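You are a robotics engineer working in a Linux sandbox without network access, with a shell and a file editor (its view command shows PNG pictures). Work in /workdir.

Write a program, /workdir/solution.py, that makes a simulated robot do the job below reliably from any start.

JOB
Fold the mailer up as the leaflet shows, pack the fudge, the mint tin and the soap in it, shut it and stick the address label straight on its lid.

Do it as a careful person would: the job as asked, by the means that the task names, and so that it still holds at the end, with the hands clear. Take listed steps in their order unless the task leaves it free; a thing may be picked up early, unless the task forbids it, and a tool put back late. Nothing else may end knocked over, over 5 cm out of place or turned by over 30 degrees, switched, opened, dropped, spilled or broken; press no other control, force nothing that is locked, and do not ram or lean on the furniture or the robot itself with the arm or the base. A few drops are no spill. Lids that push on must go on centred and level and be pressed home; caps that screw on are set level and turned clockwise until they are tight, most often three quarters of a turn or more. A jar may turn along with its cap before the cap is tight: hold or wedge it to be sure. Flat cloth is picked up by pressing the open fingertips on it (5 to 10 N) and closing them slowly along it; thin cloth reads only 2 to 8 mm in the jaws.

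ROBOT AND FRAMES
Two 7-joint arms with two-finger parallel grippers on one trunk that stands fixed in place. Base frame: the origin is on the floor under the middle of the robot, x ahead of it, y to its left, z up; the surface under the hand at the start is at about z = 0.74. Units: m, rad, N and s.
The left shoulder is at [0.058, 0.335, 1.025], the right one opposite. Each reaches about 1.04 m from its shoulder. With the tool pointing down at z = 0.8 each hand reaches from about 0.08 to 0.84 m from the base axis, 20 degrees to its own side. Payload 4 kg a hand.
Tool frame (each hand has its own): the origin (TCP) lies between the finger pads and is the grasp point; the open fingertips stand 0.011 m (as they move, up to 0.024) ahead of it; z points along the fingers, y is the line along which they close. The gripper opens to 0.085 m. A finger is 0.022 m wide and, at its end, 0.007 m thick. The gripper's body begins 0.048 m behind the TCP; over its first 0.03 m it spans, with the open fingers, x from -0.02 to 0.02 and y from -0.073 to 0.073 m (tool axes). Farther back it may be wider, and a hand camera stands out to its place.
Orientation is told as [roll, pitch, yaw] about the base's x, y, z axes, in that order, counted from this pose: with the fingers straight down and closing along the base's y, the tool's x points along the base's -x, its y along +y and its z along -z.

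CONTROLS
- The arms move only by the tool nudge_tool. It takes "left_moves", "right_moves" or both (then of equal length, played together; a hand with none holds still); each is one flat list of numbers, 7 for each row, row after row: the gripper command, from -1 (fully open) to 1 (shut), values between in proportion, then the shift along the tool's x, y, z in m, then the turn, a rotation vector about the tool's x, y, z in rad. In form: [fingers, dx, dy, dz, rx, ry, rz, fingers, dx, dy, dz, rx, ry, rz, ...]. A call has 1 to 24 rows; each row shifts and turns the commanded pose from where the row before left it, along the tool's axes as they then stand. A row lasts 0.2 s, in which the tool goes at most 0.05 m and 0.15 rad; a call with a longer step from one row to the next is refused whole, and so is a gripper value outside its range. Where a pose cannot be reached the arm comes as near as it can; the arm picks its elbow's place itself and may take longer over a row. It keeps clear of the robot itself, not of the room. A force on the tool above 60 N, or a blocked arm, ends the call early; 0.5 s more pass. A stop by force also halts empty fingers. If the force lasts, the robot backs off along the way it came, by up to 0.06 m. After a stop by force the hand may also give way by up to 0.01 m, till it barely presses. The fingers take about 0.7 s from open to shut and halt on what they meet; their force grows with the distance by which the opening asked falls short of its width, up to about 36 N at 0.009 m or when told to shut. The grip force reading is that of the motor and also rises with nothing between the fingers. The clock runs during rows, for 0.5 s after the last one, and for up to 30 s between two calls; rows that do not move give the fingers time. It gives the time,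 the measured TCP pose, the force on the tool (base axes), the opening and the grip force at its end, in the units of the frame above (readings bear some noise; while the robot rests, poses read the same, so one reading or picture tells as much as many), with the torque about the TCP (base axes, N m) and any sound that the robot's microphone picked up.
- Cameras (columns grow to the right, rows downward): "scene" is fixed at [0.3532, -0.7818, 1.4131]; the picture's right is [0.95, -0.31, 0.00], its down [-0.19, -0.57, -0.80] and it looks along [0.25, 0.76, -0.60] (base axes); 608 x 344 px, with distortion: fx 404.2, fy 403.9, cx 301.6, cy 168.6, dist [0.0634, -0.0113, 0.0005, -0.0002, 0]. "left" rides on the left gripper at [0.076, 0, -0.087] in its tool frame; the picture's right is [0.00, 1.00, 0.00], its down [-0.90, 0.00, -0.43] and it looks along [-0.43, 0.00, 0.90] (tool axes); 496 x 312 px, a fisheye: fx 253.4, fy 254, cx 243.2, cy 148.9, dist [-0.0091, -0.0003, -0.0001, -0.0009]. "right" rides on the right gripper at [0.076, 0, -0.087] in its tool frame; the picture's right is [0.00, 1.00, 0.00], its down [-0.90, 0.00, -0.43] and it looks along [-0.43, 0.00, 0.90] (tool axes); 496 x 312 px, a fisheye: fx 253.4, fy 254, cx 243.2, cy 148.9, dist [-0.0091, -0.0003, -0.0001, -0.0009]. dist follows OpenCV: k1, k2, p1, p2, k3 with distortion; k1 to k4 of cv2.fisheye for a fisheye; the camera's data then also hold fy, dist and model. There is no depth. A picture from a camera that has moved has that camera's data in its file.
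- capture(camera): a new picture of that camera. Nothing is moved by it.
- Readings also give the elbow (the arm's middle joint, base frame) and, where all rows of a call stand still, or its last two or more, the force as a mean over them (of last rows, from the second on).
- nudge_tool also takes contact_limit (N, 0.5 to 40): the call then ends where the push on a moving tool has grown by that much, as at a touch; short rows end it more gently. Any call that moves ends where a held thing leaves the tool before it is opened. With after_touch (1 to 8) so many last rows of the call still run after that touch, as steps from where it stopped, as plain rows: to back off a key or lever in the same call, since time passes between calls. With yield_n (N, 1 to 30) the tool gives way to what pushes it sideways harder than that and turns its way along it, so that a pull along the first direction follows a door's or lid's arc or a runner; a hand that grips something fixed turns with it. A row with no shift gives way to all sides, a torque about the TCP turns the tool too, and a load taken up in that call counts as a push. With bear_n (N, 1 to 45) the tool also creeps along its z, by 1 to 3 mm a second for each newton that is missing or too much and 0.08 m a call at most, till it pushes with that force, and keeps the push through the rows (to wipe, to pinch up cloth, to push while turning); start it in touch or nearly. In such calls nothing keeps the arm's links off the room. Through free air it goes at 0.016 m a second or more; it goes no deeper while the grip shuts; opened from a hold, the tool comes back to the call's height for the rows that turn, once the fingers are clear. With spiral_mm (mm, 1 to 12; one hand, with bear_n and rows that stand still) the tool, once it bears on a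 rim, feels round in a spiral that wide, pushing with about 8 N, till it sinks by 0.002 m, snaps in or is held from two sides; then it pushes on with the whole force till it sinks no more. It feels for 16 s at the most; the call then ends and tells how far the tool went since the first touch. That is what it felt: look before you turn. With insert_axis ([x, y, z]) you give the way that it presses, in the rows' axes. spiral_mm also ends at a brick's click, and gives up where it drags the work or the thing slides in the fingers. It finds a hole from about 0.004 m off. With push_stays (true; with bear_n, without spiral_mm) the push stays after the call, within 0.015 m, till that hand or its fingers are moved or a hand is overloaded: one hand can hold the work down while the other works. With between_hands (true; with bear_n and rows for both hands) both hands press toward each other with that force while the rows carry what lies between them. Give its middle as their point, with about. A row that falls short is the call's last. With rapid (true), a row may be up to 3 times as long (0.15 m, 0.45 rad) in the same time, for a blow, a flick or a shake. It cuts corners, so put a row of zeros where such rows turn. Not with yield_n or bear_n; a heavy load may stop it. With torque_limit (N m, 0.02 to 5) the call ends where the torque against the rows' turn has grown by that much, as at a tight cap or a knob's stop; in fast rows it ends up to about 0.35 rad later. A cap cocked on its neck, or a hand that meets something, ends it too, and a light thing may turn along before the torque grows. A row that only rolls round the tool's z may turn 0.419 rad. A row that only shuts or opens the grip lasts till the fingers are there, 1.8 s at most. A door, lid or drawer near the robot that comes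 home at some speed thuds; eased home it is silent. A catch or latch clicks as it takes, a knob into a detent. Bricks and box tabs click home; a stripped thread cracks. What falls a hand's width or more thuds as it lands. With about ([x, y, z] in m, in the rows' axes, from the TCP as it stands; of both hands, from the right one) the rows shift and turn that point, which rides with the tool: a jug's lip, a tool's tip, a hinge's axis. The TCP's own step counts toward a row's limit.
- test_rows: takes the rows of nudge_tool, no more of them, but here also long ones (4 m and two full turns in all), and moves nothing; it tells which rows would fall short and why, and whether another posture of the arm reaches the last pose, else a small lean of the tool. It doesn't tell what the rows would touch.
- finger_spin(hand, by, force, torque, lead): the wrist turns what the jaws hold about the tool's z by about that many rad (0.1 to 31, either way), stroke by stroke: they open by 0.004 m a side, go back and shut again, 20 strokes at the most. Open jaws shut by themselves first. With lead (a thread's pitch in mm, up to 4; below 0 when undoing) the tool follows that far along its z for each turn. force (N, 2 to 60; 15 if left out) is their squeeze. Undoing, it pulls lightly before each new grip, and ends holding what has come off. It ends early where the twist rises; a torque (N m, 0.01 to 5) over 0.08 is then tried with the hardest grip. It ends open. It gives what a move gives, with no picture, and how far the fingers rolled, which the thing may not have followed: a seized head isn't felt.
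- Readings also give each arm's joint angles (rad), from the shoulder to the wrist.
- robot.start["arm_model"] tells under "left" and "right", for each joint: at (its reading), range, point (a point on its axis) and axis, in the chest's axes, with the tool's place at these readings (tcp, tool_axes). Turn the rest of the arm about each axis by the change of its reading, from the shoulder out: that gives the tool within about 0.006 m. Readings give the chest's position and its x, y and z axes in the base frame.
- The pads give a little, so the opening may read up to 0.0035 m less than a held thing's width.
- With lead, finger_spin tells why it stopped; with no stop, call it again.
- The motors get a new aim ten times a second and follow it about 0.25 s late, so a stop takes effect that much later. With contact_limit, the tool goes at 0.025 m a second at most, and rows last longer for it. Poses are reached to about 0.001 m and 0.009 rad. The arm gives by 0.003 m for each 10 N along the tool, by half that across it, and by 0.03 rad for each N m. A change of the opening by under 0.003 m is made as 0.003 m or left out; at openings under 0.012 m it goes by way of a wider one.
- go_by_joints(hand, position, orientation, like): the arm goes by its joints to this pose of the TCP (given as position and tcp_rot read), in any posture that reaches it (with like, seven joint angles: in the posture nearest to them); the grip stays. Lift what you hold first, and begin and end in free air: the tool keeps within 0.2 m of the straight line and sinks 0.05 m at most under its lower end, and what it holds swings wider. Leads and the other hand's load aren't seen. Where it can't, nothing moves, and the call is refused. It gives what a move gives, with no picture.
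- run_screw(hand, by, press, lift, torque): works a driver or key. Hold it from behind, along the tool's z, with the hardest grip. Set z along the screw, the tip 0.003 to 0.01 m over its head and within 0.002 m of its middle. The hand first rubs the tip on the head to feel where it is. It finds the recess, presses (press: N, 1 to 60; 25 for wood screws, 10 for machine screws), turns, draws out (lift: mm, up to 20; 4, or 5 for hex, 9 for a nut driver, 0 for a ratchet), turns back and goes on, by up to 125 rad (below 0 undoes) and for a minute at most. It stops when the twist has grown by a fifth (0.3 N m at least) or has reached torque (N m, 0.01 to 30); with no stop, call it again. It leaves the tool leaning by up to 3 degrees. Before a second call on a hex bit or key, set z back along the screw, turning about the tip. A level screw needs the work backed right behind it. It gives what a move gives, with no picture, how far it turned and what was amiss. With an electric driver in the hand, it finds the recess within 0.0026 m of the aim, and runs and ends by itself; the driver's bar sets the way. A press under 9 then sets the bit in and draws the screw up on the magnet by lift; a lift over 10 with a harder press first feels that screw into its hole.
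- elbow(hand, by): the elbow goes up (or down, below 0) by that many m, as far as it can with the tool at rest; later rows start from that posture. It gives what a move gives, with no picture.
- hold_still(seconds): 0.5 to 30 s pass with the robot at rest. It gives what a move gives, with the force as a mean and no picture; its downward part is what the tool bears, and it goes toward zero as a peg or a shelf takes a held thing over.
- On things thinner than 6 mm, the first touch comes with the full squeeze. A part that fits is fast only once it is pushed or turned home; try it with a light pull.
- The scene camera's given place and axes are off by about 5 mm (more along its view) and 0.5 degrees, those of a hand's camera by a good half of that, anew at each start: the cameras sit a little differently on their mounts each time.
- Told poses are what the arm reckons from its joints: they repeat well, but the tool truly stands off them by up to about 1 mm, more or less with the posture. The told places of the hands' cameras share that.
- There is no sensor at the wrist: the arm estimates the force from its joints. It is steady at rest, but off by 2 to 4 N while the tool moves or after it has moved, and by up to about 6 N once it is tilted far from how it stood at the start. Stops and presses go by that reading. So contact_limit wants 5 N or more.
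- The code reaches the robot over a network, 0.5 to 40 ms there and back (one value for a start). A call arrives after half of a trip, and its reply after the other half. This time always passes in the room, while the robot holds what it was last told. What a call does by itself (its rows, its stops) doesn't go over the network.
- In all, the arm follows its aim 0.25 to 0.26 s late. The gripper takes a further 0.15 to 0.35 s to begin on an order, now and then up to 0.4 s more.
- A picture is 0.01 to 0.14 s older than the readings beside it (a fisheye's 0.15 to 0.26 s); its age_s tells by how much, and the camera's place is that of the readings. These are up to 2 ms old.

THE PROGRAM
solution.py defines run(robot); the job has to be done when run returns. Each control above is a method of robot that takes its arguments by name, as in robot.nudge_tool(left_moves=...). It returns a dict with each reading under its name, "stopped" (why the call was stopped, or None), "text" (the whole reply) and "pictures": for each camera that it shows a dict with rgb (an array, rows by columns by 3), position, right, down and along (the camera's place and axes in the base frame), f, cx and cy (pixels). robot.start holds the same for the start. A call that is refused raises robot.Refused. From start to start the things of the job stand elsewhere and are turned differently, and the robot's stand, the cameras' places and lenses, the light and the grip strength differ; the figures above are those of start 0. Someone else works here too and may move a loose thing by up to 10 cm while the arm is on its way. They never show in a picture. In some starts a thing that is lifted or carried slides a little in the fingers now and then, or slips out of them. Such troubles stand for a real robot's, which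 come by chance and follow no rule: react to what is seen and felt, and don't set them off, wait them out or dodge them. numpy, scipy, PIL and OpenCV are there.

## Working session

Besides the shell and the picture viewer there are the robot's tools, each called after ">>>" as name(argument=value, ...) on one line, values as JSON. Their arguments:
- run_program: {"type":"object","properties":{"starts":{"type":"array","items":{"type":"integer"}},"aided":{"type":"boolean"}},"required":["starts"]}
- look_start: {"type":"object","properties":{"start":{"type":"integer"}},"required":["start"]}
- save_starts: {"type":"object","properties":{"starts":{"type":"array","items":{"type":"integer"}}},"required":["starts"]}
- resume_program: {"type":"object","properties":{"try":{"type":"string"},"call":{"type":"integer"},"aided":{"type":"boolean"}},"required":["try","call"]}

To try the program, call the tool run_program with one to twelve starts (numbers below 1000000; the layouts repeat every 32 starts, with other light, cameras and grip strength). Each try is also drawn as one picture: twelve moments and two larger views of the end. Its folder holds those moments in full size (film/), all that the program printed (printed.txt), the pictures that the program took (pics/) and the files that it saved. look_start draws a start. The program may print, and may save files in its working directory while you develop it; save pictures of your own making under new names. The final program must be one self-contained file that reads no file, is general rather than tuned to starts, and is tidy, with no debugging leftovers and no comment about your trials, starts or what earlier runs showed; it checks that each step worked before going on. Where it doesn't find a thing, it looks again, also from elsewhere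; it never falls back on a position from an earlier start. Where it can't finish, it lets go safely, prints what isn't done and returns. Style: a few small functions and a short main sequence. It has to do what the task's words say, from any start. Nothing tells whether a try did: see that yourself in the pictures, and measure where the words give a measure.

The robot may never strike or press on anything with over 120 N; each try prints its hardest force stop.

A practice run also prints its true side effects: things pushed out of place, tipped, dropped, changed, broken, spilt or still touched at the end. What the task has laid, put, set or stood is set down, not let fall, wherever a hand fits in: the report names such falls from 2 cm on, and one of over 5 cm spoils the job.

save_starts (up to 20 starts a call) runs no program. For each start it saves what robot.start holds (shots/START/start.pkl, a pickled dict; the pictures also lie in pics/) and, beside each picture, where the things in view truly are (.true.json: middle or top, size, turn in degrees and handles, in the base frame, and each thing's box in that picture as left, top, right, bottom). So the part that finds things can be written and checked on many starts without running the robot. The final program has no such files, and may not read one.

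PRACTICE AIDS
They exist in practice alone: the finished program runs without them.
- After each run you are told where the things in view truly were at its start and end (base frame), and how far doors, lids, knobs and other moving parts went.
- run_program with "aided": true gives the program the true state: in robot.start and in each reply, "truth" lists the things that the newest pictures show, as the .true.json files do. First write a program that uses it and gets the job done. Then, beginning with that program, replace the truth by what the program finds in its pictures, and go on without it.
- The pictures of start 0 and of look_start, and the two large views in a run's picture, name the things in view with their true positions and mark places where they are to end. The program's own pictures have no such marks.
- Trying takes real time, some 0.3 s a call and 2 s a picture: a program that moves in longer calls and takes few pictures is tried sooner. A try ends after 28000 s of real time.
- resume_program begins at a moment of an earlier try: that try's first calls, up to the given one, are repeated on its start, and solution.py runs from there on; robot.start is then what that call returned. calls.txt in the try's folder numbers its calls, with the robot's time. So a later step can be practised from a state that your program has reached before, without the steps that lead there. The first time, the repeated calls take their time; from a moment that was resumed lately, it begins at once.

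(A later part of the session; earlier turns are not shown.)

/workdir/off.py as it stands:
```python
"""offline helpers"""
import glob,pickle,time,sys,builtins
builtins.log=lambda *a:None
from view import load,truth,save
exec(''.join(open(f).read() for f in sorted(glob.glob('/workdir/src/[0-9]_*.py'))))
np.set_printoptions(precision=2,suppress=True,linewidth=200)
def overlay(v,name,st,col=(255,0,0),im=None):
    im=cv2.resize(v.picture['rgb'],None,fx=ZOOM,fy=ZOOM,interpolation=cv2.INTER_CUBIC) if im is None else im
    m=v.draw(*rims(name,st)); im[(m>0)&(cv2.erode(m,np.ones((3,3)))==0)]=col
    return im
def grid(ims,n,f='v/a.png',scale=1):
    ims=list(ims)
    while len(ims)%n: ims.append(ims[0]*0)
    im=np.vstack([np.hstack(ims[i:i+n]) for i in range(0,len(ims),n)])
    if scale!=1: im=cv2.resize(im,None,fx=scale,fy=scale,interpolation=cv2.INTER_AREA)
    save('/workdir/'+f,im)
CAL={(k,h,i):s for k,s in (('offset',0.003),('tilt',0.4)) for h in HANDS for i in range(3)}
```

```bash
cd /workdir && cat src/3_arms* src/4_lay*
```

```text
# ---------------------------------------------------------------- moving

OPEN, SHUT = 0.085, 0.0
DOWN = turn('y', 180)
SHOULDER = np.array([0.058, 0.335, 1.025])
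POSTURE = [-0.3, 0.4, -0.7, 1.3, 0.3, 1.6, 2.6]


def tip_ahead(opening):
    """How far the fingertips stand ahead of the TCP."""
    return np.sqrt(0.0575 ** 2 - (opening / 2 - 0.0057) ** 2) - 0.033


def tip(x=0, y=0, z=0, spin=0, lean_x=0, lean_y=0, opening=SHUT):
    """The tool's pose with the fingertips at x, y, z and the wrist leaning toward X and Y.

    With no spin the fingers close along X and the camera is on the -Y side."""
    return (shift(x, y, z) @ turn('x', -lean_y) @ turn('y', lean_x) @ turn('z', spin + 90) @ DOWN
            @ shift(z=-tip_ahead(opening)))


def back(pose, by):
    return pose @ shift(z=-by)


def up(pose, by):
    return shift(z=by) @ pose


def spun(pose, by):
    return frame((turn('z', by) @ pose)[:3, :3], point(pose))


def spin_of(hand, pose):
    """The pose's spin, within the range of this hand's wrist."""
    return -hand * wrap(-hand * np.degrees(np.arctan2(-pose[1, 0] - pose[0, 1], pose[1, 1] - pose[0, 0])), -70)


def path(hand, start, goal, step):
    """Poses from start to goal, at most step m apart, that spin the wrist the way round that it can go."""
    by = spin_of(hand, goal) - spin_of(hand, start)
    if abs(by) > 100:
        halfway = spun(blend(start, spun(goal, -by), 0.5), by / 2)
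        return path(hand, start, halfway, step) + path(hand, halfway, goal, step)
    count = int(np.ceil(max(1, norm(point(goal) - point(start)) / step, norm(twist(start, goal)) / min(0.145, 8 * step))))
    return [blend(start, goal, (i + 1) / count) for i in range(count)]


def stretch(hand, pose):
    """How far the wrist is from the shoulder at this pose."""
    return norm(point(pose, z=-0.3095) - SHOULDER * [1, -hand, 1])


def overview(hand, x=0.3):
    return on_table(0.4, 0.03) @ tip(hand * x, 0, 0.46, lean_y=-5)


class Bot:
    """The robot, with what it was last told and what it knows of the mailer."""

    def __init__(self, robot):
        self.robot, self.reading, self.heard = robot, robot.start, ''
        self.aim = {hand: self.pose(hand) for hand in HANDS}
        self.opening = dict.fromkeys(HANDS, OPEN)
        self.mounts, self.mailer = {}, {}
        self.taken = {}  # for a hand that carries something, the pose at which it took it

    @property
    def box(self):
        return on_table(self.mailer['x'], self.mailer['y'], self.mailer['yaw'])

    def read(self, hand, what):
        return self.reading[f'{HANDS[hand]}_{what}']

    def pose(self, hand):
        return frame(Rotation.from_euler('xyz', self.read(hand, 'tcp_rot')).as_matrix(), self.read(hand, 'position')) @ DOWN

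    def rows(self, hand, way, step):
        """Cut a way of poses and openings into (opening, pose) rows."""
        rows = [(self.opening[hand], self.aim[hand])]
        for goal in way:
            opening, last = rows[-1]
            rows += [(goal, last)] if np.isscalar(goal) else [(opening, pose) for pose in path(hand, last, goal, step)]
        return rows[1:]

    def play(self, rows):
        """Send as many rows as a call takes. Returns how many are done."""
        count, moves = min(24, max(map(len, rows.values()))), {}
        for hand, own in rows.items():
            moves[HANDS[hand] + '_moves'] = numbers = []
            for i in range(count):
                self.opening[hand], goal = own[i] if i < len(own) else (self.opening[hand], self.aim[hand])
                row = np.round([*point(inv(self.aim[hand]) @ goal), *twist(self.aim[hand], goal)], 4)
                numbers += [float(1 - 2 * self.opening[hand] / OPEN), *row.tolist()]
                self.aim[hand] = self.aim[hand] @ frame(cv2.Rodrigues(row[3:])[0], row[:3])
        self.reading = self.robot.nudge_tool(**moves)
        text, stopped = self.reading['text'], self.reading['stopped']
        self.heard += ' '.join(re.findall(r'heard:.*', text))
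        self.aim.update({hand: self.pose(hand) for hand in rows if stopped or f'{HANDS[hand]} hand out of reach' in text})
        if any(float(by) > 0.015 for by in re.findall(r'short by ([\d.]+) m', text)):
            raise Failed('a pose is out of reach')
        if stopped and 'left the tool' not in stopped:
            raise Failed(stopped)
        if stopped and self.taken:
            self.taken = {}
            raise Slipped(stopped)
        return int((re.findall(r'stopped in row (\d+)', text) or [count])[0]) - 1 if stopped else count

    def move(self, ways, step=0.04):
        """Move the hands together, each along its way of poses and openings, by step m in a row."""
        todo = {hand: self.rows(hand, way, step) for hand, way in ways.items()}
        while todo:
            done = self.play(todo)
            todo = {hand: [(rows[done][0], pose) for pose in path(hand, self.aim[hand], rows[done][1], 1.05 * step)]
                    + rows[done + 1:] for hand, rows in todo.items() if rows[done:]}

    def go(self, hand, *way, step=0.04):
        self.move({hand: way}, step)

    def wait(self, seconds):
        self.reading = self.robot.hold_still(seconds=seconds)

    def views(self, *hands):
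        """Pictures from hands that rest in free air, where their aims can be put right, too."""
        self.wait(0.5)
        self.aim.update({hand: blend(self.aim[hand], self.pose(hand), 0.4) for hand in hands or HANDS})
        return [View(hand, self.robot.capture(camera=HANDS[hand])['pictures'][HANDS[hand]], self.mounts)
                for hand in hands or HANDS]

    def home(self, hand):
        """Go high over the table, with the elbow out and the wrist's whole turn ahead."""
        if np.abs(np.subtract(self.read(hand, 'joint angles'), POSTURE))[[0, 2, 6]].max() < 1.4:
            return self.go(hand, overview(hand))
        angles = Rotation.from_matrix((overview(hand) @ DOWN)[:3, :3]).as_euler('xyz')
        self.reading = self.robot.go_by_joints(hand=HANDS[hand], position=point(overview(hand)).tolist(),
                                               orientation=angles.tolist(), like=POSTURE)
        self.wait(0.5)
        self.aim[hand] = self.pose(hand)

    def perch(self, hand):
        """Where a hand waits beside the mailer, with its camera on it."""
        return on_table(self.mailer['x'], self.mailer['y']) @ tip(hand * 0.25, -0.02, 0.25, 0, hand * 28)

    def park(self, *hands):
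        self.move({hand: [self.perch(hand)] for hand in hands or HANDS})

    def look(self, *creases, hands=tuple(HANDS)):
        """Measure where the mailer is, and the angles of these creases."""
        for height in (0, 0.08):
            self.move({hand: [up(self.perch(hand), height)] for hand in hands})
            views = self.views(*hands)
            state = track(views, 'mailer', self.mailer, creases)
            if state['agreement'] < 0.92:
                again = [track(views, 'mailer', s, creases) for s in (state, find(views, 'mailer', self.mailer)) if s]
                state = best([state, *again], 0.7)
            if state:
                self.mailer = state
                return views
        raise Failed('the mailer is not seen')


# ---------------------------------------------------------------- laying the work out

PACKING_PLACE = on_table(0.53, 0.02)
MIDDLE, RADIUS = shift(y=0.05), 0.275  # of the circle round the flat blank
GRIPS = {name: tip(z=0.0055, lean_y=12 if name == 'fudge' else -18, opening=GOODS[name][1]) for name in GOODS}


def locate(bot, name, hand):
    """Look for a thing from above, then from other places."""
    for y in (0.3, 0.42, 0.16):
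        bot.go(hand, overview(hand, y))
        found = find(bot.views(hand), name)
        if found:
            return found
    raise Failed(f'the {name} is not seen')


def calibrate(bot):
    """See the flat blank from several sides, to learn its place and how the cameras sit on the hands."""
    mounts = {(kind, hand, i): spread for kind, spread in (('offset', 0.003), ('tilt', 0.4))
              for hand in HANDS for i in range(3)}
    for _ in range(3):
        bot.move({hand: [OPEN, overview(hand)] for hand in HANDS})
        views = bot.views()
        bot.mailer = find(views, 'mailer') or locate(bot, 'mailer', LEFT)
        middle = on_table(*point(bot.box @ MIDDLE)[:2])
        tour = {h: [middle @ tip(h * 0.2, -0.06, 0.2, 0, h * 20), middle @ tip(h * 0.2, 0, 0.24, -h * 90, h * 35),
                    middle @ tip(h * 0.14, 0, 0.22, -h * 180, h * 10, -20)] for h in HANDS}
        for stop in range(3):
            bot.move({hand: [tour[hand][stop]] for hand in HANDS})
            views += bot.views()
        bot.move({hand: [tour[hand][1], overview(hand)] for hand in HANDS})
        state = fit(views, 'mailer', bot.mailer, {**PLACE, **mounts})
        log('   calibrate', state['agreement'], np.array([state[k] * (1000 if k[0] == 'offset' else 1) for k in mounts]))  # DEV
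        if state['agreement'] > 0.85:
            bot.mounts.update({key: state.pop(key) for key in mounts})
            bot.mailer = state
            return views
    raise Failed('the blank could not be measured')


def plan(bot, views):
    """Choose where the mailer is worked on: clear of the table's edge, the leaflet and the feeder."""
    label = find(views[1:2], 'label') or locate(bot, 'label', RIGHT)
    label['yaw'] = wrap(label['yaw'], -180, 180)
    feeder = max(point(on_table(**label), x, y)[1] for x in (-0.06, 0.06) for y in (-0.026, 0.092))
    y = max(0.03, feeder + 0.375)
    top = table_top(views)
    bot.edge, bot.end = np.percentile(GRID[top, 0], 0.5), np.percentile(GRID[top, 1], 99.5)
    behind = (GRID[..., 0] > bot.edge + 0.3) & (abs(GRID[..., 1] - y) < 0.2) & ~top & ~from_above(views, 'mailer')
    leaflet = GRID[blobs(cv2.morphologyEx(np.uint8(behind), cv2.MORPH_OPEN, np.ones((4, 4))))[0]]
    room = np.min(leaflet[:, 0] - np.sqrt(RADIUS ** 2 - (leaflet[:, 1] - y) ** 2)) - 0.055
    yaw = -91.5 + 50 * y
    bot.flat_place, bot.far_place, bot.place = (
        on_table(x, y, yaw) for x in (min(max(0.49, bot.edge + 0.07), room), max(0.555, bot.edge + 0.115), 0.515))
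    log('   plan', np.array([bot.edge, bot.end, room, feeder, y]) * 1000)  # DEV


def leeway(bot, spots):
    """How far spots on the table lie from where the blank and the left hand will pass."""
    beside = spots[:, 1] - point(PACKING_PLACE)[1] - 0.19
    if ('top', RIGHT) in bot.mailer:
        return beside
    way = np.linspace(point(bot.box @ MIDDLE), point(bot.flat_place @ MIDDLE), 10)[:, None, :2]
    return np.min([norm(spots - way, axis=2).min(0) - RADIUS, norm(spots - point(bot.place, -0.28)[:2], axis=1) - 0.06,
                   beside], 0)


def grip(name, state):
    """The left hand's pose for the grip with which one of the goods is packed. None if it is out of reach."""
    for spin in sorted(wrap(state['yaw'] + half, -5) for half in (0, 180)):
        pose = on_table(state['x'], state['y'], spin - 90) @ GRIPS[name]
        if spin < 250 and 0.27 < stretch(LEFT, pose) < 0.715:
            return pose
    return None


def far_grip(name, state):
    """Like grip, with the wrist leaning toward the shoulder as far as the reach needs."""
    place = point(on_table(**state), z=0.007)
    out = (place - SHOULDER) * [1, 1, 0]
    tilt = cv2.Rodrigues(np.cross(out, [0, 0, 1]) / norm(out) * np.clip((norm(out) - 0.69) / 0.33, 0, 0.5))[0]
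    return frame(tilt, place) @ tip(spin=wrap(state['yaw'], 10, 180) - 90, opening=GOODS[name][1])


def squeeze(bot, name):
    """Shut the fingers on a good. They feel their way to the fudge's carton, which jaws that are held up would crush."""
    width = GOODS[name][1]
    for short in np.arange(0.0007 if name == 'fudge' else 0.002, 0.0032, 0.00015):
        bot.go(LEFT, width + 0.004, width - short)
        log('   squeeze', name, short * 1000, bot.read(LEFT, 'grip_force'))  # DEV
        if bot.read(LEFT, 'grip_force') > 1.25:
            return True
    return False


def pick(bot, name, choose):
    """Take one of the goods with the left hand and lift it just over the others. Returns where it lay."""
    for _ in range(4):
        state = locate(bot, name, LEFT)
        for height in (0.12, 0.035):
            pose = choose(name, state) if state else None
            if pose is not None:
                bot.go(LEFT, GOODS[name][1] + 0.018, up(pose, height))
                state = best([track(bot.views(LEFT), name, state)], 0.45)
        pose = choose(name, state) if state else None
        if pose is not None:
            bot.go(LEFT, up(pose, 0.025))
            bot.go(LEFT, pose, step=0.01)
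            if squeeze(bot, name):
                bot.taken = {LEFT: pose}
                bot.go(LEFT, up(pose, 0.019), step=0.01)
                return state
            bot.go(LEFT, GOODS[name][1] + 0.018, up(pose, 0.1))
    raise Slipped(f'the {name} could not be taken')


def set_down(bot, pose, opening):
    bot.go(LEFT, pose, step=0.008)
    bot.taken = {}
    bot.go(LEFT, opening)


def put_aside(bot, name, others):
    """Move one of the goods to the nearest spot that is out of the way and within reach."""
    spots = GRID[::3, ::3].reshape(-1, 2)
    reach = norm(spots - SHOULDER[:2], axis=1)
    slack = np.min([leeway(bot, spots) - 0.01, spots[:, 0] - bot.edge, bot.end - spots[:, 1], reach - 0.3, 0.72 - reach]
                   + [norm(spots - [s['x'], s['y']], axis=1) - norm(GOODS[n]) / 2 - 0.02 for n, s in others.items()], 0)
    free = spots[slack > norm(GOODS[name]) / 2]
    if not len(free):
        raise Failed(f'there is no room for the {name}')
    with contextlib.suppress(Slipped):
        state = pick(bot, name, far_grip)
        x, y = min(free, key=lambda p: (grip(name, dict(state, x=p[0], y=p[1])) is None, norm(p - [state['x'], state['y']])))
        there = shift(x - state['x'], y - state['y']) @ bot.taken[LEFT]
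        bot.go(LEFT, up(there, 0.019), step=0.025)
        set_down(bot, there, GOODS[name][1] + 0.018)
    bot.go(LEFT, up(bot.aim[LEFT], 0.1))


def make_room(bot, names):
    """See to it that these goods lie out of the way and within reach."""
    for _ in range(8):
        bot.go(LEFT, overview(LEFT))
        views = bot.views(LEFT)
        goods = {name: find(views, name) or locate(bot, name, LEFT) for name in names}
        log('   goods', goods)  # DEV
        amiss = [name for name, state in goods.items()
                 if grip(name, state) is None or leeway(bot, rims(name, state)[0][:, :2]).min() < 0]
        if not amiss:
            return
        name = max(amiss, key=lambda name: goods[name]['y'])
        put_aside(bot, name, {other: state for other, state in goods.items() if other != name})
    raise Failed('the goods are in the way')


def slide(bot, goal, *creases):
    """Slide and turn the mailer to a place, under a fingertip of each hand."""
    for _ in range(14):
        now, to = bot.box @ MIDDLE, goal @ MIDDLE
        angle = np.degrees(twist(now, to)[2])
        if norm(point(bot.box) - point(goal)) < 0.012 and abs(angle) < 3:
            return
        angle = 0 if norm(point(now) - point(to)) > 0.04 and abs(angle) > 10 else np.clip(1.6 * angle, -70, 70)
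        to = frame((now @ turn('z', angle))[:3, :3], point(to))
        across = on_table(*point(bot.box, 0, 0.005)[:2], -90 - angle / 2)
        tips = {h: on_table(*point(across, h * 0.12)[:2]) @ tip(0, 0, 2 * CARD, 0, h * 15, -12) for h in HANDS}
        bot.move({hand: [SHUT, back(tips[hand], 0.12), back(tips[hand], 0.01)] for hand in HANDS})
        bot.move({hand: [up(tips[hand], -0.003)] for hand in HANDS}, step=0.005)
        count = int(2 + abs(angle) / 8)
        bot.move({hand: [shift(*point(blend(now, to, t) @ inv(now) @ across, hand * 0.12) - point(across, hand * 0.12))
                         @ bot.aim[hand] for t in np.linspace(0, 1.08, count)[1:]] for hand in HANDS}, step=0.025)
        bot.move({hand: [back(bot.aim[hand], 0.12)] for hand in HANDS})
        bot.look(*creases)
    raise Failed('the mailer does not slide into place')



def lay_out(bot):
    for hand in HANDS:
        bot.home(hand)
    plan(bot, calibrate(bot))
    make_room(bot, GOODS)
    mark('room')  # DEV
    bot.look()
    slide(bot, bot.flat_place)
```

```bash
cd /workdir && cat src/5_fold* src/6_pack*
```

```text
# ---------------------------------------------------------------- folding the tray

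SET = 8  # seconds for which a crease is held bent past its angle, since card springs back
PRESS = 47  # N with which tabs are pressed home
WALLS = ('wall', FRONT), ('wall', BACK)
EARS = [('ear', side, end) for side in HANDS for end in (FRONT, BACK)]


def hold(bot, hand, pose, opening, push=0.012):
    """Press on the card that the fingertips touch at this pose."""
    bot.go(hand, opening, up(pose, 0.1), up(pose, 0.012))
    bot.go(hand, up(pose, -push), step=0.006)


def let_go(bot, hand):
    """Open, if shut on card, and draw the hand back along its fingers."""
    if 0.001 < bot.read(hand, 'opening') < 0.025:
        bot.go(hand, 0.04)
    bot.go(hand, back(bot.aim[hand], 0.1))


def lift_edge(bot, hand, hinge, along, length, spin):
    """Bend a flat panel up by rubbing a fingertip up its edge."""
    def at(a, r):
        return hinge @ tip(r * cos(a) + 0.0075, along, r * sin(a) - 0.0022, spin)

    start = at(0, length + 0.008)
    bot.go(hand, SHUT, up(start, 0.1), up(start, 0.01))
    bot.go(hand, start, step=0.004)
    arc = np.degrees(np.r_[0, 0, np.arange(0.01, length * 1.5, 0.015)] / length)
    bot.go(hand, at(0, length), *[at(a, length - np.interp(a, [20, 70], [0.007, 0.004])) for a in (*arc, 90)])
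    bot.go(hand, at(75, length), at(60, length + 0.02))


def push_over(bot, hand, at, radius, way_in, angle):
    """Get a fingertip under a lifted panel and push it over. at(d, z) is d outside the hinge and z high."""
    def arc(start, stop):
        return [at(radius * cos(a), radius * sin(a) + 0.002) for a in np.linspace(start, stop, 6)]

    bot.go(hand, up(at(*way_in[0]), 0.06), at(*way_in[0]))
    bot.go(hand, *[at(*p) for p in way_in[1:]], at(0, radius + 0.002), step=0.015)
    bot.go(hand, *arc(100, angle))
    bot.wait(SET)
    bot.go(hand, *arc(angle - 12, 80), at(0.02, 0.11))


def lift_ear(bot, end):
    """Bend a wall's left ear up a little, as a handle."""
    box, ear = bot.box, ('ear', LEFT, end)
    way = [box @ tip(-0.22, 0, 0.2, 90), box @ tip(-0.17, end * 0.088, 0.12, 180)]
    bot.go(LEFT, SHUT, *way)
    hold(bot, RIGHT, box @ tip(0, end * 0.088, 0.0055, 0, 25), SHUT)
    lift_edge(bot, LEFT, box @ ear_hinge(LEFT, end, 0), -end * 0.029, 0.053, 0)
    bot.go(LEFT, *way[::-1])
    let_go(bot, RIGHT)
    bot.mailer[ear] = 40
    bot.look(ear)
    return bot.mailer[ear] > 25


def raise_wall(bot, end):
    """Pinch the lifted ear and swing its wall up and over."""
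    def at(a):
        plate = ear_hinge(LEFT, end, a) @ fold(np.interp(a, [0, 80, 100, 147], [45, 0, -3, -18]))
        pinch = shift(0.016, -end * 0.038) @ turn('z', -end * 22) @ fold(90) @ turn('z', -end * 90)
        return back(box @ plate @ pinch, tip_ahead(SHUT))

    box, ear, now = bot.box, ('ear', LEFT, end), bot.mailer.get(('wall', end), 0)
    clear = box @ tip(-0.24, 0, 0.2, 90, -20)
    bot.go(LEFT, 0.025, clear, back(at(now), 0.06))
    bot.go(LEFT, at(now), step=0.015)
    bot.go(LEFT, SHUT)
    bot.go(LEFT, *map(at, np.linspace(now, 146, 19)[1:]))
    bot.wait(SET)
    bot.go(LEFT, *map(at, np.linspace(134, 82, 9)))
    bot.go(LEFT, 0.04)
    bot.go(LEFT, back(at(82), 0.06), clear)
    bot.mailer.update({('wall', end): 80, ear: 5})
    bot.look(('wall', end), ear)
    return bot.mailer['wall', end] > 73


def fold_ears(bot, side):
    """Sweep the two ears of one side inward, while the other hand holds the base."""
    def at(end, a, r=0.042):
        x, y, _ = point(ear_hinge(side, end, 85) @ fold(a), r, 0, -0.009)
        heading = turn('z', -side * end * np.interp(a, [0, 150], [-15, 25]))
        spin = -side * np.interp(a, [0, 60], [20, 0]) * (end == BACK)
        return box @ shift(x, y, np.interp(a, [0, 90], [0.012, 0.02])) @ heading @ tip(0, 0, 0, spin, side * (47 + 5 * end))

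    box, ears = bot.box, [('ear', side, FRONT), ('ear', side, BACK)]
    hold(bot, -side, box @ tip(0.04 if side == LEFT else -0.025, -0.005, 0.005, 0, 0, -12, 0.04), 0.04)
    for ear in ears:
        if bot.mailer.get(ear, 0) < 70:
            start = at(ear[2], -45, 0.05)
            bot.go(side, SHUT, up(back(start, 0.08), 0.04))
            bot.go(side, start, start, *[at(ear[2], a) for a in range(-20, 161, 10)])
            bot.wait(SET)
            bot.go(side, *[at(ear[2], a) for a in range(130, 69, -20)], back(at(ear[2], 70), 0.12))
            bot.mailer[ear] = 90
    bot.park(side)
    bot.go(-side, up(bot.aim[-side], 0.12))
    bot.look(*WALLS, *ears)
    return all(bot.mailer[ear] > 70 for ear in ears)


def pull_upright(bot, end):
    """Pull a wall that leans out upright by its left ear."""
    def at(a):
        return (bot.box @ wall_hinge(end) @ fold(a - 90) @ inv(wall_hinge(end))
                @ tip(-0.095, end * 0.022, 0.04, 0, 0, -15 if end == BACK else 10))

    now = bot.mailer['wall', end]
    bot.go(LEFT, 0.04, back(at(now), 0.08), back(at(now), 0.05), back(at(now), 0.05), at(now))
    bot.go(LEFT, SHUT)
    bot.go(LEFT, *map(at, np.linspace(now, 94, 6)))
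    bot.wait(1)
    bot.go(LEFT, 0.04)
    bot.go(LEFT, back(at(94), 0.08))
    bot.mailer['wall', end] = 82
    bot.look(*WALLS, *EARS)
    return bot.mailer['wall', end] > 73


def clamp(bot, side):
    """Hold the mailer by what stands on one side: its finished wall, or its two ears, which are pressed down."""
    def at(z, y=0.008):
        return bot.box @ tip(side * 0.095, y, z, 0, 0, -25)

    bot.go(side, 0.04, at(0.13, -0.02), at(0.09, -0.01), at(0.09, -0.01), at(0.022))
    bot.go(side, SHUT)
    if bot.mailer.get(('top', side)) == 90:
        bot.go(side, at(0.018), step=0.005)
    else:
        bot.go(side, at(-0.012), step=0.005)
        bot.go(side, up(bot.aim[side], point(bot.pose(side) - bot.aim[side])[2] + 0.002), step=0.005)


def bend_inner(bot, side):
    """Crease a side's inner wall so that it stands up."""
    box, inner = bot.box, ('inner', side)
    if bot.mailer.get(inner, 0) < 25:
        lift_edge(bot, side, box @ side_hinge(side) @ shift(0.0759), 0, 0.0653, 90 * side - 90)
    push_over(bot, side, lambda d, z: box @ tip(side * (0.1817 + d), 0, z, 0, side * 15), 0.04,
              [(0.075, 0.015), (0.06, 0.015), (0.045, 0.022), (0.025, 0.036)], 170)
    bot.mailer[inner] = 90
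    bot.look(inner, hands=[side])
    return bot.mailer[inner] > 65


def lift_outer(bot, side):
    """Lift a side's outer wall by the inner one, far enough for a finger to get under it."""
    def at(outer, inner, r=0.042):
        x, _, z = point(side_hinge(side) @ fold(outer) @ shift(0.0759) @ fold(inner), r)
        return bot.box @ tip(x, -0.01, z, 0, -side * (outer + inner - 90))

    bot.go(side, 0.05, at(0, 90, 0.092), at(0, 90, 0.092), at(0, 90))
    bot.go(side, SHUT)
    bot.go(side, *[at(a, 90 - 0.58 * a) for a in range(4, 49, 4)])
    bot.go(side, 0.045)
    bot.go(side, bot.box @ tip(side * 0.125, -0.01, 0.14))
    bot.mailer['outer', side] = 25
    bot.look(('outer', side), ('inner', side), hands=[side])
    return bot.mailer['outer', side] > 10


def roll_in(bot, side):
    """Raise the outer wall with one finger, roll the inner wall in with the other and press its tabs home."""
    def outside(x, z, opening, lean=0):
        y = np.interp(z, [0.02, 0.05], [0.012, 0]) * (lean == 0)
        return (box @ tip(side * (0.0995 + x), y, z, 0, side * lean, lean / 3 - 20, opening)
                @ shift(y=side * opening / 2))

    def under(a, opening):
        return outside(0.064 * cos(a), 0.06 * sin(a), opening, 60)

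    def inside(x, z, opening=0.019):
        return box @ tip(side * x, 0.012, z, 0, -side * 4, -24, opening) @ shift(y=-side * opening / 2)

    box, bot.heard = bot.box, ''
    bot.go(side, OPEN, *[outside(x, z, OPEN, 60) for x, z in ((0.14, 0.11), (0.125, 0.013), (0.11, 0.013))])
    bot.go(side, under(13, OPEN), step=0.02)
    bot.go(side, *[under(a, OPEN) for a in range(20, 61, 10)])
    bot.go(side, 0.036, *[under(60, opening) for opening in (OPEN, 0.06, 0.036)])
    bot.go(side, *[under(a, 0.036) for a in (70, 80, 90)])
    bot.go(side, *[outside(0, 0.05 + lean / 6000, 0.036, lean) for lean in range(55, -1, -5)])
    bot.go(side, outside(0, 0.04, 0.036), outside(0, 0.022, 0.036), step=0.008)
    bot.go(side, SHUT, *[outside(0, 0.022, opening) for opening in np.linspace(0.036, 0.009, 5)])
    bot.wait(4)
    bot.go(side, 0.019, inside(0.092, 0.02))
    bot.go(side, inside(0.1, 0.02))
    for z in (0.012, 0.006, *np.arange(0, -0.025, -0.003)):
        if norm(bot.read(side, 'ft_force')) < PRESS:
            bot.go(side, inside(0.1, z))
    bot.wait(3)
    bot.go(side, inside(0.091, 0.02))
    bot.go(side, 0.04)
    bot.go(side, inside(0.075, 0.12, 0.04))
    bot.mailer.update({(crease, side): 90 for crease in ('outer', 'top', 'inner')})
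    bot.look(('outer', side), hands=[side])
    return 'click' in bot.heard and bot.mailer['outer', side] > 80


def until(step, bot, *args, tries=3):
    """Repeat a step until its own check finds it done."""
    if not any(step(bot, *args) for _ in range(tries)):
        raise Failed(f"{step.__name__.replace('_', ' ')} did not work")
    mark(step.__name__ + str(args))  # DEV


def fold_side(bot, side):
    clamp(bot, -side)
    bot.look(*WALLS, hands=[side])
    for step in (bend_inner, lift_outer, roll_in):
        until(step, bot, side)
    if side == RIGHT:
        bot.go(LEFT, up(PACKING_PLACE @ inv(bot.box) @ bot.aim[LEFT], 0.003), step=0.012)
        bot.mailer.update(x=point(PACKING_PLACE)[0], y=point(PACKING_PLACE)[1], yaw=-90)
    let_go(bot, -side)
    bot.look(*WALLS, ('outer', side))


def fold_tray(bot):
    for end, next_place in ((BACK, bot.far_place), (FRONT, bot.place)):
        until(lift_ear, bot, end)
        until(raise_wall, bot, end)
        slide(bot, next_place, ('wall', end))
    for side in HANDS:
        until(fold_ears, bot, side)
    for end in (BACK, FRONT):
        until(pull_upright, bot, end)
    for side in HANDS:
        fold_side(bot, side)
        mark('side')  # DEV



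# ---------------------------------------------------------------- packing

SLOTS = {'mint tin': shift(0, 0.007, CARD), 'soap': shift(0, 0.007, CARD + GOODS_HEIGHT),
         'fudge': shift(0, 0.004, CARD + 2 * GOODS_HEIGHT + 0.0047) @ turn('x', 10) @ turn('z', 90)}


def check_held(bot, name):
    """See that the left hand still holds the good."""
    top = bot.aim[LEFT] @ inv(GRIPS[name]) @ shift(z=GOODS_HEIGHT)
    view, = bot.views(LEFT)
    seen = view.sample(view.mask(name), np.array([point(top, 0.3 * y, y) for y in np.linspace(-0.03, 0.03, 30)]))
    log('   in hand', name, seen.mean(), point(top) * 1000, [(t['centre'], t['tilt']) for n, t in TR.items() if name in n])  # DEV
    if seen.mean() < 0.2 and bot.read(LEFT, 'grip_force') < 1:
        bot.taken = {}
        raise Slipped(f'the {name} is not in the hand')


def pack(bot, name):
    """Lay one of the goods on the stack in the mailer: the hand has no room to put them side by side."""
    make_room(bot, list(SLOTS)[list(SLOTS).index(name):])
    beside = bot.box @ shift(-0.27, -0.03, 0.019) @ turn('z', 90 * (name == 'fudge')) @ GRIPS[name]
    with contextlib.suppress(Slipped):
        pick(bot, name, grip)
        bot.go(LEFT, beside, up(beside, 0.075), step=0.025)
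        bot.look(hands=[RIGHT])
        check_held(bot, name)
        goal = SLOTS[name] @ GRIPS[name]
        over = [bot.box @ shift(0, -0.2 * z, z) @ goal for z in (0.1 - point(SLOTS[name])[2], 0.015)]
        bot.go(LEFT, *over, step=0.02)
        set_down(bot, bot.box @ goal, GOODS[name][1] + 0.007)
    bot.go(LEFT, back(bot.aim[LEFT], 0.12))
    seen = GRID[from_above(bot.views(LEFT), name, point(SLOTS[name])[2] + GOODS_HEIGHT)]
    bot.go(LEFT, up(beside, 0.13))
    inside = abs((seen - point(bot.box)[:2]) @ bot.box[:2, :2]) < [0.09, 0.06]
    log('   inside', inside.all(1).sum(), len(seen))  # DEV
    return inside.all(1).sum() > 60


def pack_goods(bot):
    for name in SLOTS:
        until(pack, bot, name, tries=5)
```

```bash
cd /workdir && cat src/7_shut* src/8_label* src/9_main*; cat mk2; cat mock2.py
```

```text
# ---------------------------------------------------------------- shutting the lid

LID, FLAP, WINGS = ('lid',), ('flap',), [('wing', side) for side in HANDS]
LID_HINGE, LID_TOP = shift(0, 0.059, 0.07025), 0.0715


def fold_flap(bot):
    """Pinch the flap from the left and roll it forward."""
    def at(a):
        return box @ LID_HINGE @ shift(z=0.1147) @ turn('x', a) @ tip(-0.05, 0, 0.026, 90, -68)

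    box, now = bot.box, bot.mailer.get(FLAP, 0)
    clear = box @ tip(-0.24, 0, 0.24, 90, -30)
    bot.go(LEFT, 0.04, clear, back(at(now), 0.08), back(at(now), 0.08), at(now))
    bot.go(LEFT, SHUT)
    bot.go(LEFT, *map(at, np.linspace(now, 105, 15)[1:]))
    bot.wait(SET)
    bot.go(LEFT, *map(at, range(96, 71, -8)))
    bot.go(LEFT, 0.04)
    bot.go(LEFT, back(at(72), 0.12), back(at(0), 0.12), clear)
    bot.mailer[FLAP] = 62
    bot.look(LID, FLAP, hands=[LEFT])
    return bot.mailer[FLAP] > 50


def fold_wing(bot, side):
    """Sweep one of the lid's wings forward and in."""
    def at(a):
        x, y = 0.087 + 0.045 * cos(a) + 0.009 * sin(a), 0.059 - 0.045 * sin(a) + 0.011 * cos(a)
        return box @ shift(side * x, y, 0.125) @ turn('z', -side * np.interp(a, [0, 150], [-5, 40])) @ tip(lean_x=side * 60)

    box = bot.box
    bot.go(side, SHUT, back(at(-30), 0.08))
    bot.go(side, at(-30), *map(at, range(-30, 171, 10)))
    bot.wait(SET)
    bot.go(side, *map(at, range(130, 69, -20)), back(at(70), 0.1))
    bot.mailer['wing', side] = 90
    bot.look(LID, ('wing', side), hands=[side])
    return bot.mailer['wing', side] > 80


def clamp_front(bot):
    """Hold the mailer by its front wall, with the left hand."""
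    pose = bot.box @ tip(-0.04, -0.059, 0.035, 90, -25)
    bot.go(LEFT, 0.03, back(pose, 0.12), back(pose, 0.06), back(pose, 0.06), pose)
    bot.go(LEFT, SHUT)
    bot.go(LEFT, up(pose, -0.004), step=0.005)


def shut_lid(bot):
    """Keep the flap tucked in between the open fingers while they swing the lid down, then press it home."""
    def on_flap(a):
        _, y, z = point(LID_HINGE @ shift(z=0.1147) @ turn('x', a), 0, CARD / 2, 0.04)
        return box @ tip(-0.015, y + gap / 2 + 0.0075 * (a < 90), z, 90, opening=gap)

    def astride(a):
        lid, slope = min(a, 45), min(a, 45) + 38
        r = (gap - CARD / 2 * (sin(slope) + 1 / cos(lid))) / (cos(slope) + sin(slope) * sin(lid) / cos(lid))
        _, y, z = point(turn('x', lid) @ shift(z=0.1147) @ turn('x', 128), 0, CARD / 2, r)
        return box @ LID_HINGE @ turn('x', a - lid) @ tip(-0.015, y + gap / 2, z, 90, opening=gap)

    def on_lid(a, opening=0.072):
        _, y, z = point(LID_HINGE @ turn('x', a), 0, CARD / 2, 0.058)
        return box @ tip(-0.015, y, z, 90, 0, np.interp(a, [70, 78], [-25, 0]), opening) @ shift(y=opening / 2)

    box, gap = bot.box, 0.045
    rim_top = box @ tip(0.1, -0.005, 0.07, 90, 30, opening=0.06)
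    bot.move({LEFT: [gap, up(bot.perch(LEFT), 0.03), up(on_flap(60), 0.04)],
              RIGHT: [0.06, box @ tip(0.24, -0.03, 0.2, 90, 10), back(rim_top, 0.055), up(rim_top, 0.01)]})
    bot.go(RIGHT, up(rim_top, -0.012), step=0.005)
    bot.go(LEFT, *map(on_flap, range(60, 101, 10)), astride(10))
    bot.go(LEFT, *map(astride, np.linspace(13, 70, 20)), step=0.01)
    for a, opening in np.linspace((70, gap), (78, 0.072), 7)[1:]:
        bot.go(LEFT, opening, on_lid(a, opening))
    bot.go(LEFT, *map(on_lid, range(80, 91, 2)), up(on_lid(90), -0.01), step=0.005)
    bot.wait(SET)
    bot.move({LEFT: [up(on_lid(90), 0.1)], RIGHT: [back(rim_top, 0.1), box @ tip(0.24, -0.03, 0.2, 90, 10)]})
    bot.mailer.update({LID: 90, FLAP: 90})
    bot.look(LID)
    return bot.mailer[LID] > 84


def shut_mailer(bot):
    clamp(bot, RIGHT)
    bot.look(LID, hands=[LEFT])
    until(fold_flap, bot)
    until(fold_wing, bot, LEFT)
    let_go(bot, RIGHT)
    bot.look(LID, FLAP, *WINGS)
    clamp_front(bot)
    bot.look(LID, hands=[RIGHT])
    until(fold_wing, bot, RIGHT)
    let_go(bot, LEFT)
    bot.look(LID, FLAP, *WINGS)
    mark('wings')  # DEV
    until(shut_lid, bot, tries=1)


# ---------------------------------------------------------------- labelling

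LABEL_PLACE = shift(0.02, 0.002, LID_TOP)
LABEL_VIEW = tip(-0.07, 0.02, 0.1, 250, -10)


def by_tab(roll, y=0, z=0, lean=40):
    """The right hand's pose on the label's front edge, in the label's frame."""
    return tip(0, y - 0.037, z, -90, roll, -lean)


def reach_label(bot):
    """Bring the open right hand just above the label's free edge. Returns the label's frame and the hand's roll."""
    for _ in range(4):
        state, views = locate(bot, 'label', RIGHT), []
        for spin in (0, -90):
            bot.go(RIGHT, OPEN, on_table(state['x'], state['y']) @ turn('z', spin) @ tip(0, 0.06, FEEDER_HEIGHT + 0.1))
            views += bot.views(RIGHT)
        state = best([track(views, 'label', dict(state, yaw=wrap(state['yaw'], -180, 180)))], 0.7)
        log('   label', state, TR.get('address label'))  # DEV
        if state:
            label = up(on_table(**state), FEEDER_HEIGHT)
            roll = max((0, 10, -10, 20, -20, 30), key=lambda roll: min(stretch(RIGHT, label @ by_tab(roll)), 0.285))
            above = label @ by_tab(roll, 0, 0.08)
            bot.go(RIGHT, 0.03, above, label @ by_tab(roll, -0.01, 0.03))
            if near(label_offset(bot, RIGHT, label), 0.008, 8):
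                return label, roll
            bot.go(RIGHT, above)
    raise Failed('the label is not seen')


def label_offset(bot, hand, place):
    """The frame of the label that this hand sees lying about this place, in that place's frame. None if there is none."""
    x, y, z = point(place)
    state = dict(x=x, y=y, z=z - TABLE - FEEDER_HEIGHT, yaw=np.degrees(np.arctan2(place[1, 0], place[0, 0])))
    state = track(bot.views(hand), 'label', state)
    log('   label off', state, point(place) * 1000, (inv(place) @ on_table(**state))[1, 0] * 57.3, [TR['address label'][k] for k in ('centre', 'yaw', 'tilt')] if TR else '')  # DEV
    return inv(place) @ up(on_table(**state), z - TABLE) if state['agreement'] > 0.35 else None


def near(offset, distance, angle):
    return offset is not None and norm(point(offset)) < distance and abs(offset[1, 0]) < sin(angle)


def peel_label(bot, label, roll):
    """Pinch the label's free edge and peel it off the feeder."""
    pose = label @ by_tab(roll)
    bot.go(RIGHT, back(pose, 0.015), back(pose, 0.015), pose, step=0.01)
    bot.go(RIGHT, 0.016)
    bot.go(RIGHT, SHUT, pose @ shift(y=0.008), pose @ shift(y=0.008), SHUT)
    bot.taken = {RIGHT: pose}
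    bot.go(RIGHT, *[label @ by_tab(roll, *p) for p in ((0.005, 0.015), (0.007, 0.03), (0.02, 0.06), (0.03, 0.11))], step=0.005)
    if near(label_offset(bot, RIGHT, label), 0.03, 20):
        raise Slipped('the label is still on the feeder')


def lay_label(bot, roll):
    """Set the hanging label's far edge on the lid and lower the rest, anew until it lies straight."""
    place = aim = bot.box @ LABEL_PLACE
    for last in (False, False, True):
        way = [aim @ by_tab(roll, 0.087 * (1 - cos(a)), 0.087 * sin(a), np.interp(a, [35, 65], [50, 40]))
               for a in (65, 50, 35, 20, 7)]
        bot.go(RIGHT, up(way[0], 0.04), step=0.025)
        bot.go(RIGHT, *way, step=0.01)
        bot.go(LEFT, OPEN, place @ LABEL_VIEW)
        offset = label_offset(bot, LEFT, place)
        if offset is not None:
            offset[1, 3] = max(offset[1, 3], 0)  # it can slide out of the fingers, but not into them
            if last or near(offset, 0.007, 3.5):
                return aim
            aim = place @ inv(place @ offset) @ aim
        bot.park(LEFT)
        bot.go(RIGHT, *way[::-1], up(way[0], 0.04), step=0.01)
    raise Slipped('the label is not in the hand')


def press_label(bot, y):
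    pose = bot.box @ LABEL_PLACE @ tip(0, y, 0, 180, 0, 5, 0.04)
    bot.go(LEFT, 0.04, up(bot.aim[LEFT], 0.03), up(pose, 0.02), up(pose, 0.005))
    bot.go(LEFT, up(pose, -0.012), step=0.004)


def stick_label(bot):
    """The label is pressed on before the fingers let go of it, since its glue holds on to them."""
    try:
        label, roll = reach_label(bot)
        peel_label(bot, label, roll)
        bot.look(hands=[LEFT])
        aim = lay_label(bot, roll)
    except Slipped:
        bot.taken = {}
        bot.go(RIGHT, up(bot.aim[RIGHT], 0.05))
        return False
    press_label(bot, 0.02)
    bot.taken = {}
    bot.go(RIGHT, 0.012, bot.aim[RIGHT] @ shift(y=0.006))
    bot.go(RIGHT, aim @ by_tab(roll, -0.03, 0.025, 50) @ shift(y=0.006), step=0.005)
    bot.go(RIGHT, aim @ by_tab(roll, -0.05, 0.08), bot.perch(RIGHT))
    for y in (-0.01, -0.038, 0.038):
        press_label(bot, y)
    bot.go(LEFT, up(bot.aim[LEFT], 0.05), OPEN, bot.box @ LABEL_PLACE @ LABEL_VIEW)
    if not near(label_offset(bot, LEFT, bot.box @ LABEL_PLACE), 0.012, 5):
        raise Failed('the label is not stuck on straight')
    return True


def label_mailer(bot):
    until(stick_label, bot)


# ---------------------------------------------------------------- the job

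def withdraw(bot):
    """Put back what a hand still carries, let go of the mailer and take the hands clear."""
    for hand in HANDS:
        with contextlib.suppress(Failed, bot.robot.Refused):
            if hand in bot.taken:
                pose = bot.taken.pop(hand)
                bot.go(hand, up(bot.aim[hand], 0.08), up(pose, 0.1), pose, step=0.02)
                bot.go(hand, bot.opening[hand] + 0.025)
            if point(bot.aim[hand])[2] < TABLE + 0.23:
                let_go(bot, hand)
                bot.go(hand, shift(y=-hand * 0.1) @ bot.aim[hand])
            bot.go(hand, overview(hand))


def run(robot):
    bot = Bot(robot)
    steps = [lay_out, fold_tray, pack_goods, shut_mailer, label_mailer]
    steps = globals().get('STEPS', lambda: steps)()  # DEV
    try:
        while steps:
            steps[0](bot)
            mark(steps[0].__name__)  # DEV
            del steps[0]
    except (Failed, robot.Refused) as why:
        log('FAILED', *[f'{f.name}:{f.lineno}' for f in traceback.extract_tb(sys.exc_info()[2])], why)  # DEV
        print(f'Stopped: {why}. Not done:', ', '.join(step.__name__.replace('_', ' ') for step in steps))
    withdraw(bot)
#!/usr/bin/env python3
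"""mk2 [final] [resume=TRY:CALL] [extra.py ...]"""
import sys,glob
s=''.join(open(f).read() for f in sorted(glob.glob('/workdir/src/[0-9]_*.py')))
if 'final' in sys.argv: s=''.join(l for l in s.splitlines(True) if not l.rstrip().endswith('# DEV')).rstrip()+'\n'
else:
    R=[]
    for a in sys.argv[1:]:
        if a.startswith('resume='): t,c=a[7:].split(':'); R.append(open(f'/workdir/runs/{t}/state{c}.pkl','rb').read())
        else: s+=open(a).read()
    s+=f'\nRESUME = {R!r}\n'+open('/workdir/hook.py').read()
open('/workdir/solution.py','w').write(s); compile(s,'solution.py','exec'); print(s.count('\n'),'lines')
"""kinematic dry run with IK for the src/ program"""
from off import *
import mock, builtins
from scipy.optimize import lsq_linear
builtins.mark=lambda *a:None
AM=load(0)['arm_model']
def fk(h,q):
    m=AM[h]; T=shift(z=1.025); P=[];A=[]
    for a,p,d in zip(np.array(m['axis']),np.array(m['point']),q-np.array(m['at'])):
        P.append(point(T,*p)); A.append(T[:3,:3]@a); R=cv2.Rodrigues(a/norm(a)*d)[0]; T=T@frame(R,p-R@p)
    T=T@frame(np.array(m['tool_axes']).T,m['tcp']); A=np.array(A)
    return T,np.r_[np.cross(A,point(T)-P).T,A.T]
REST={'left':np.array([-.3,.55,-.9,1.5,.45,1.35,2.5]),'right':np.array([.22,.37,-.45,1.4,.16,1.41,2.47])}
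def ik(h,q,G):
    lo,hi=np.array(AM[h]['range']).T; W=np.array([1,1,1,.3,.3,.3])
    for i in range(12):
        T,J=fk(h,q); e=np.r_[point(G)-point(T),T[:3,:3]@twist(T,G)]
        if i>1 and norm(e*W)<1e-4: break
        pull=(REST[h]-q)*np.array([1,1,1,1,1,0,0])*(0.02 if i==0 else 0)
        q=q+lsq_linear(np.r_[J*W[:,None],0.02*np.eye(7)],np.r_[e*W,0.02*pull],(np.maximum(lo-q,-.3)-1e-9,np.minimum(hi-q,.3)+1e-9),method='bvls').x
    return q,norm(e[:3]),norm(e[3:])
class M2(mock.Mock):
    def __init__(s,verbose=0):
        s.q={h:REST[h].copy() for h in REST}; s.v=verbose; s.bad=[]
        mock.Mock.__init__(s,0,0,0)
        for h in REST: s.T[h]=fk(h,s.q[h])[0]
        s.start=s.reply()
    def reply(s):
        r=mock.Mock.reply(s); r['text']='heard: click'
        for h in REST: r[h+'_joint angles']=s.q[h]; r[h+'_grip_force']=4; r[h+'_opening']=s.w[h]
        return r
    def nudge_tool(s,**k):
        M={h:np.reshape(k[h+'_moves'],(-1,7)) for h in REST if h+'_moves' in k}
        best=(1,); short={h:(0,0) for h in M}; low={h:(1,'') for h in M}; mar={h:(9,0) for h in M}
        for i in range(len(next(iter(M.values())))):
            for h in M:
                r=M[h][i]; s.T[h]=s.T[h]@frame(cv2.Rodrigues(r[4:])[0],r[1:4]); s.w[h]=(1-r[0])*.0425
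                assert norm(r[1:4])<=.05 and norm(r[4:])<=.15
                s.q[h],a,b=ik(h,s.q[h],s.T[h]); short[h]=max(short[h],(a,b))
                g=np.abs(np.array(AM[h]["range"])-s.q[h][:,None]).min(1)[:6]; mar[h]=min(mar[h],(g.min(),g.argmin()+1))
                P,N=mock.world(s.T[h],s.w[h]); m=N!='pad'; j=P[m,2].argmin(); low[h]=min(low[h],(P[m,2][j]-.74,str(N[m][j])))
            best=min(best,mock.clearance(s.T['left'],s.w['left'],s.T['right'],s.w['right'])); s.t+=.2
        s.t+=.5; o=''
        if best[0]<.006: o+=f' HANDS {best[0]*1000:.0f} {best[1]}-{best[2]}'
        for h in M:
            if short[h][0]>.0007: o+=f' SHORT {h} {short[h][0]*1000:.0f}mm {short[h][1]:.2f}'
            if mar[h][0]<.1: o+=f' J{mar[h][1]} {h}'
            if low[h][0]<.007: o+=f' LOW {h} {low[h][0]*1000:.0f} {low[h][1]}'
        if o: s.bad.append(o)
        if (o and s.v>=0) or s.v>0:
            f=sys._getframe(1)
            while f.f_code.co_name in('move','go','play'): f=f.f_back
            print(f'{f.f_code.co_name}+{f.f_lineno-f.f_code.co_firstlineno}',o,*[h[0]+str(s.q[h].round(1)) for h in M])
        return s.reply()
def fake_look(s,*creases,hands=tuple(HANDS)):
    s.move({h:[s.perch(h)] for h in hands}); s.mailer['agreement']=1; return []
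Bot.look=fake_look
def newbot(x,y,yaw=-90,v=0):
    b=Bot(M2(v)); b.mailer=dict(x=x,y=y,yaw=yaw); b.place=on_table(x,y,yaw); b.move({h:[overview(h)] for h in HANDS}); b.park(); return b
if __name__=='__main__':
    b=newbot(*map(float,sys.argv[1:5]))
    for f in sys.argv[5:]: eval(f if '(' in f else f+'(b)')
    print('time',round(b.robot.t))
```

```bash
cd /workdir && ./mk2 && for p in "0.555 0.03 -90" "0.585 0.03 -90" "0.555 0.195 -81.75" "0.585 0.195 -81.75" "0.555 0.11 -86"; do echo "== $p"; python3 mock2.py $p 0 "lift_ear(b,FRONT)" "raise_wall(b,FRONT)"; done
```

```text
1229 lines
== 0.555 0.03 -90
raise_wall+9  J4 left l[-0.7  0.9 -0.6  2.5  0.9 -0.5  2.5]
raise_wall+10  J4 left l[-0.5  1.  -0.5  2.4  0.7 -0.6  2.6]
time 57
== 0.585 0.03 -90
time 57
== 0.555 0.195 -81.75
time 59
== 0.585 0.195 -81.75
time 59
== 0.555 0.11 -86
raise_wall+9  J4 left l[-1.1  1.  -0.8  2.5  0.9 -0.3  2.6]
raise_wall+10  J4 left l[-0.8  1.1 -0.6  2.4  0.7 -0.5  2.7]
time 58
```

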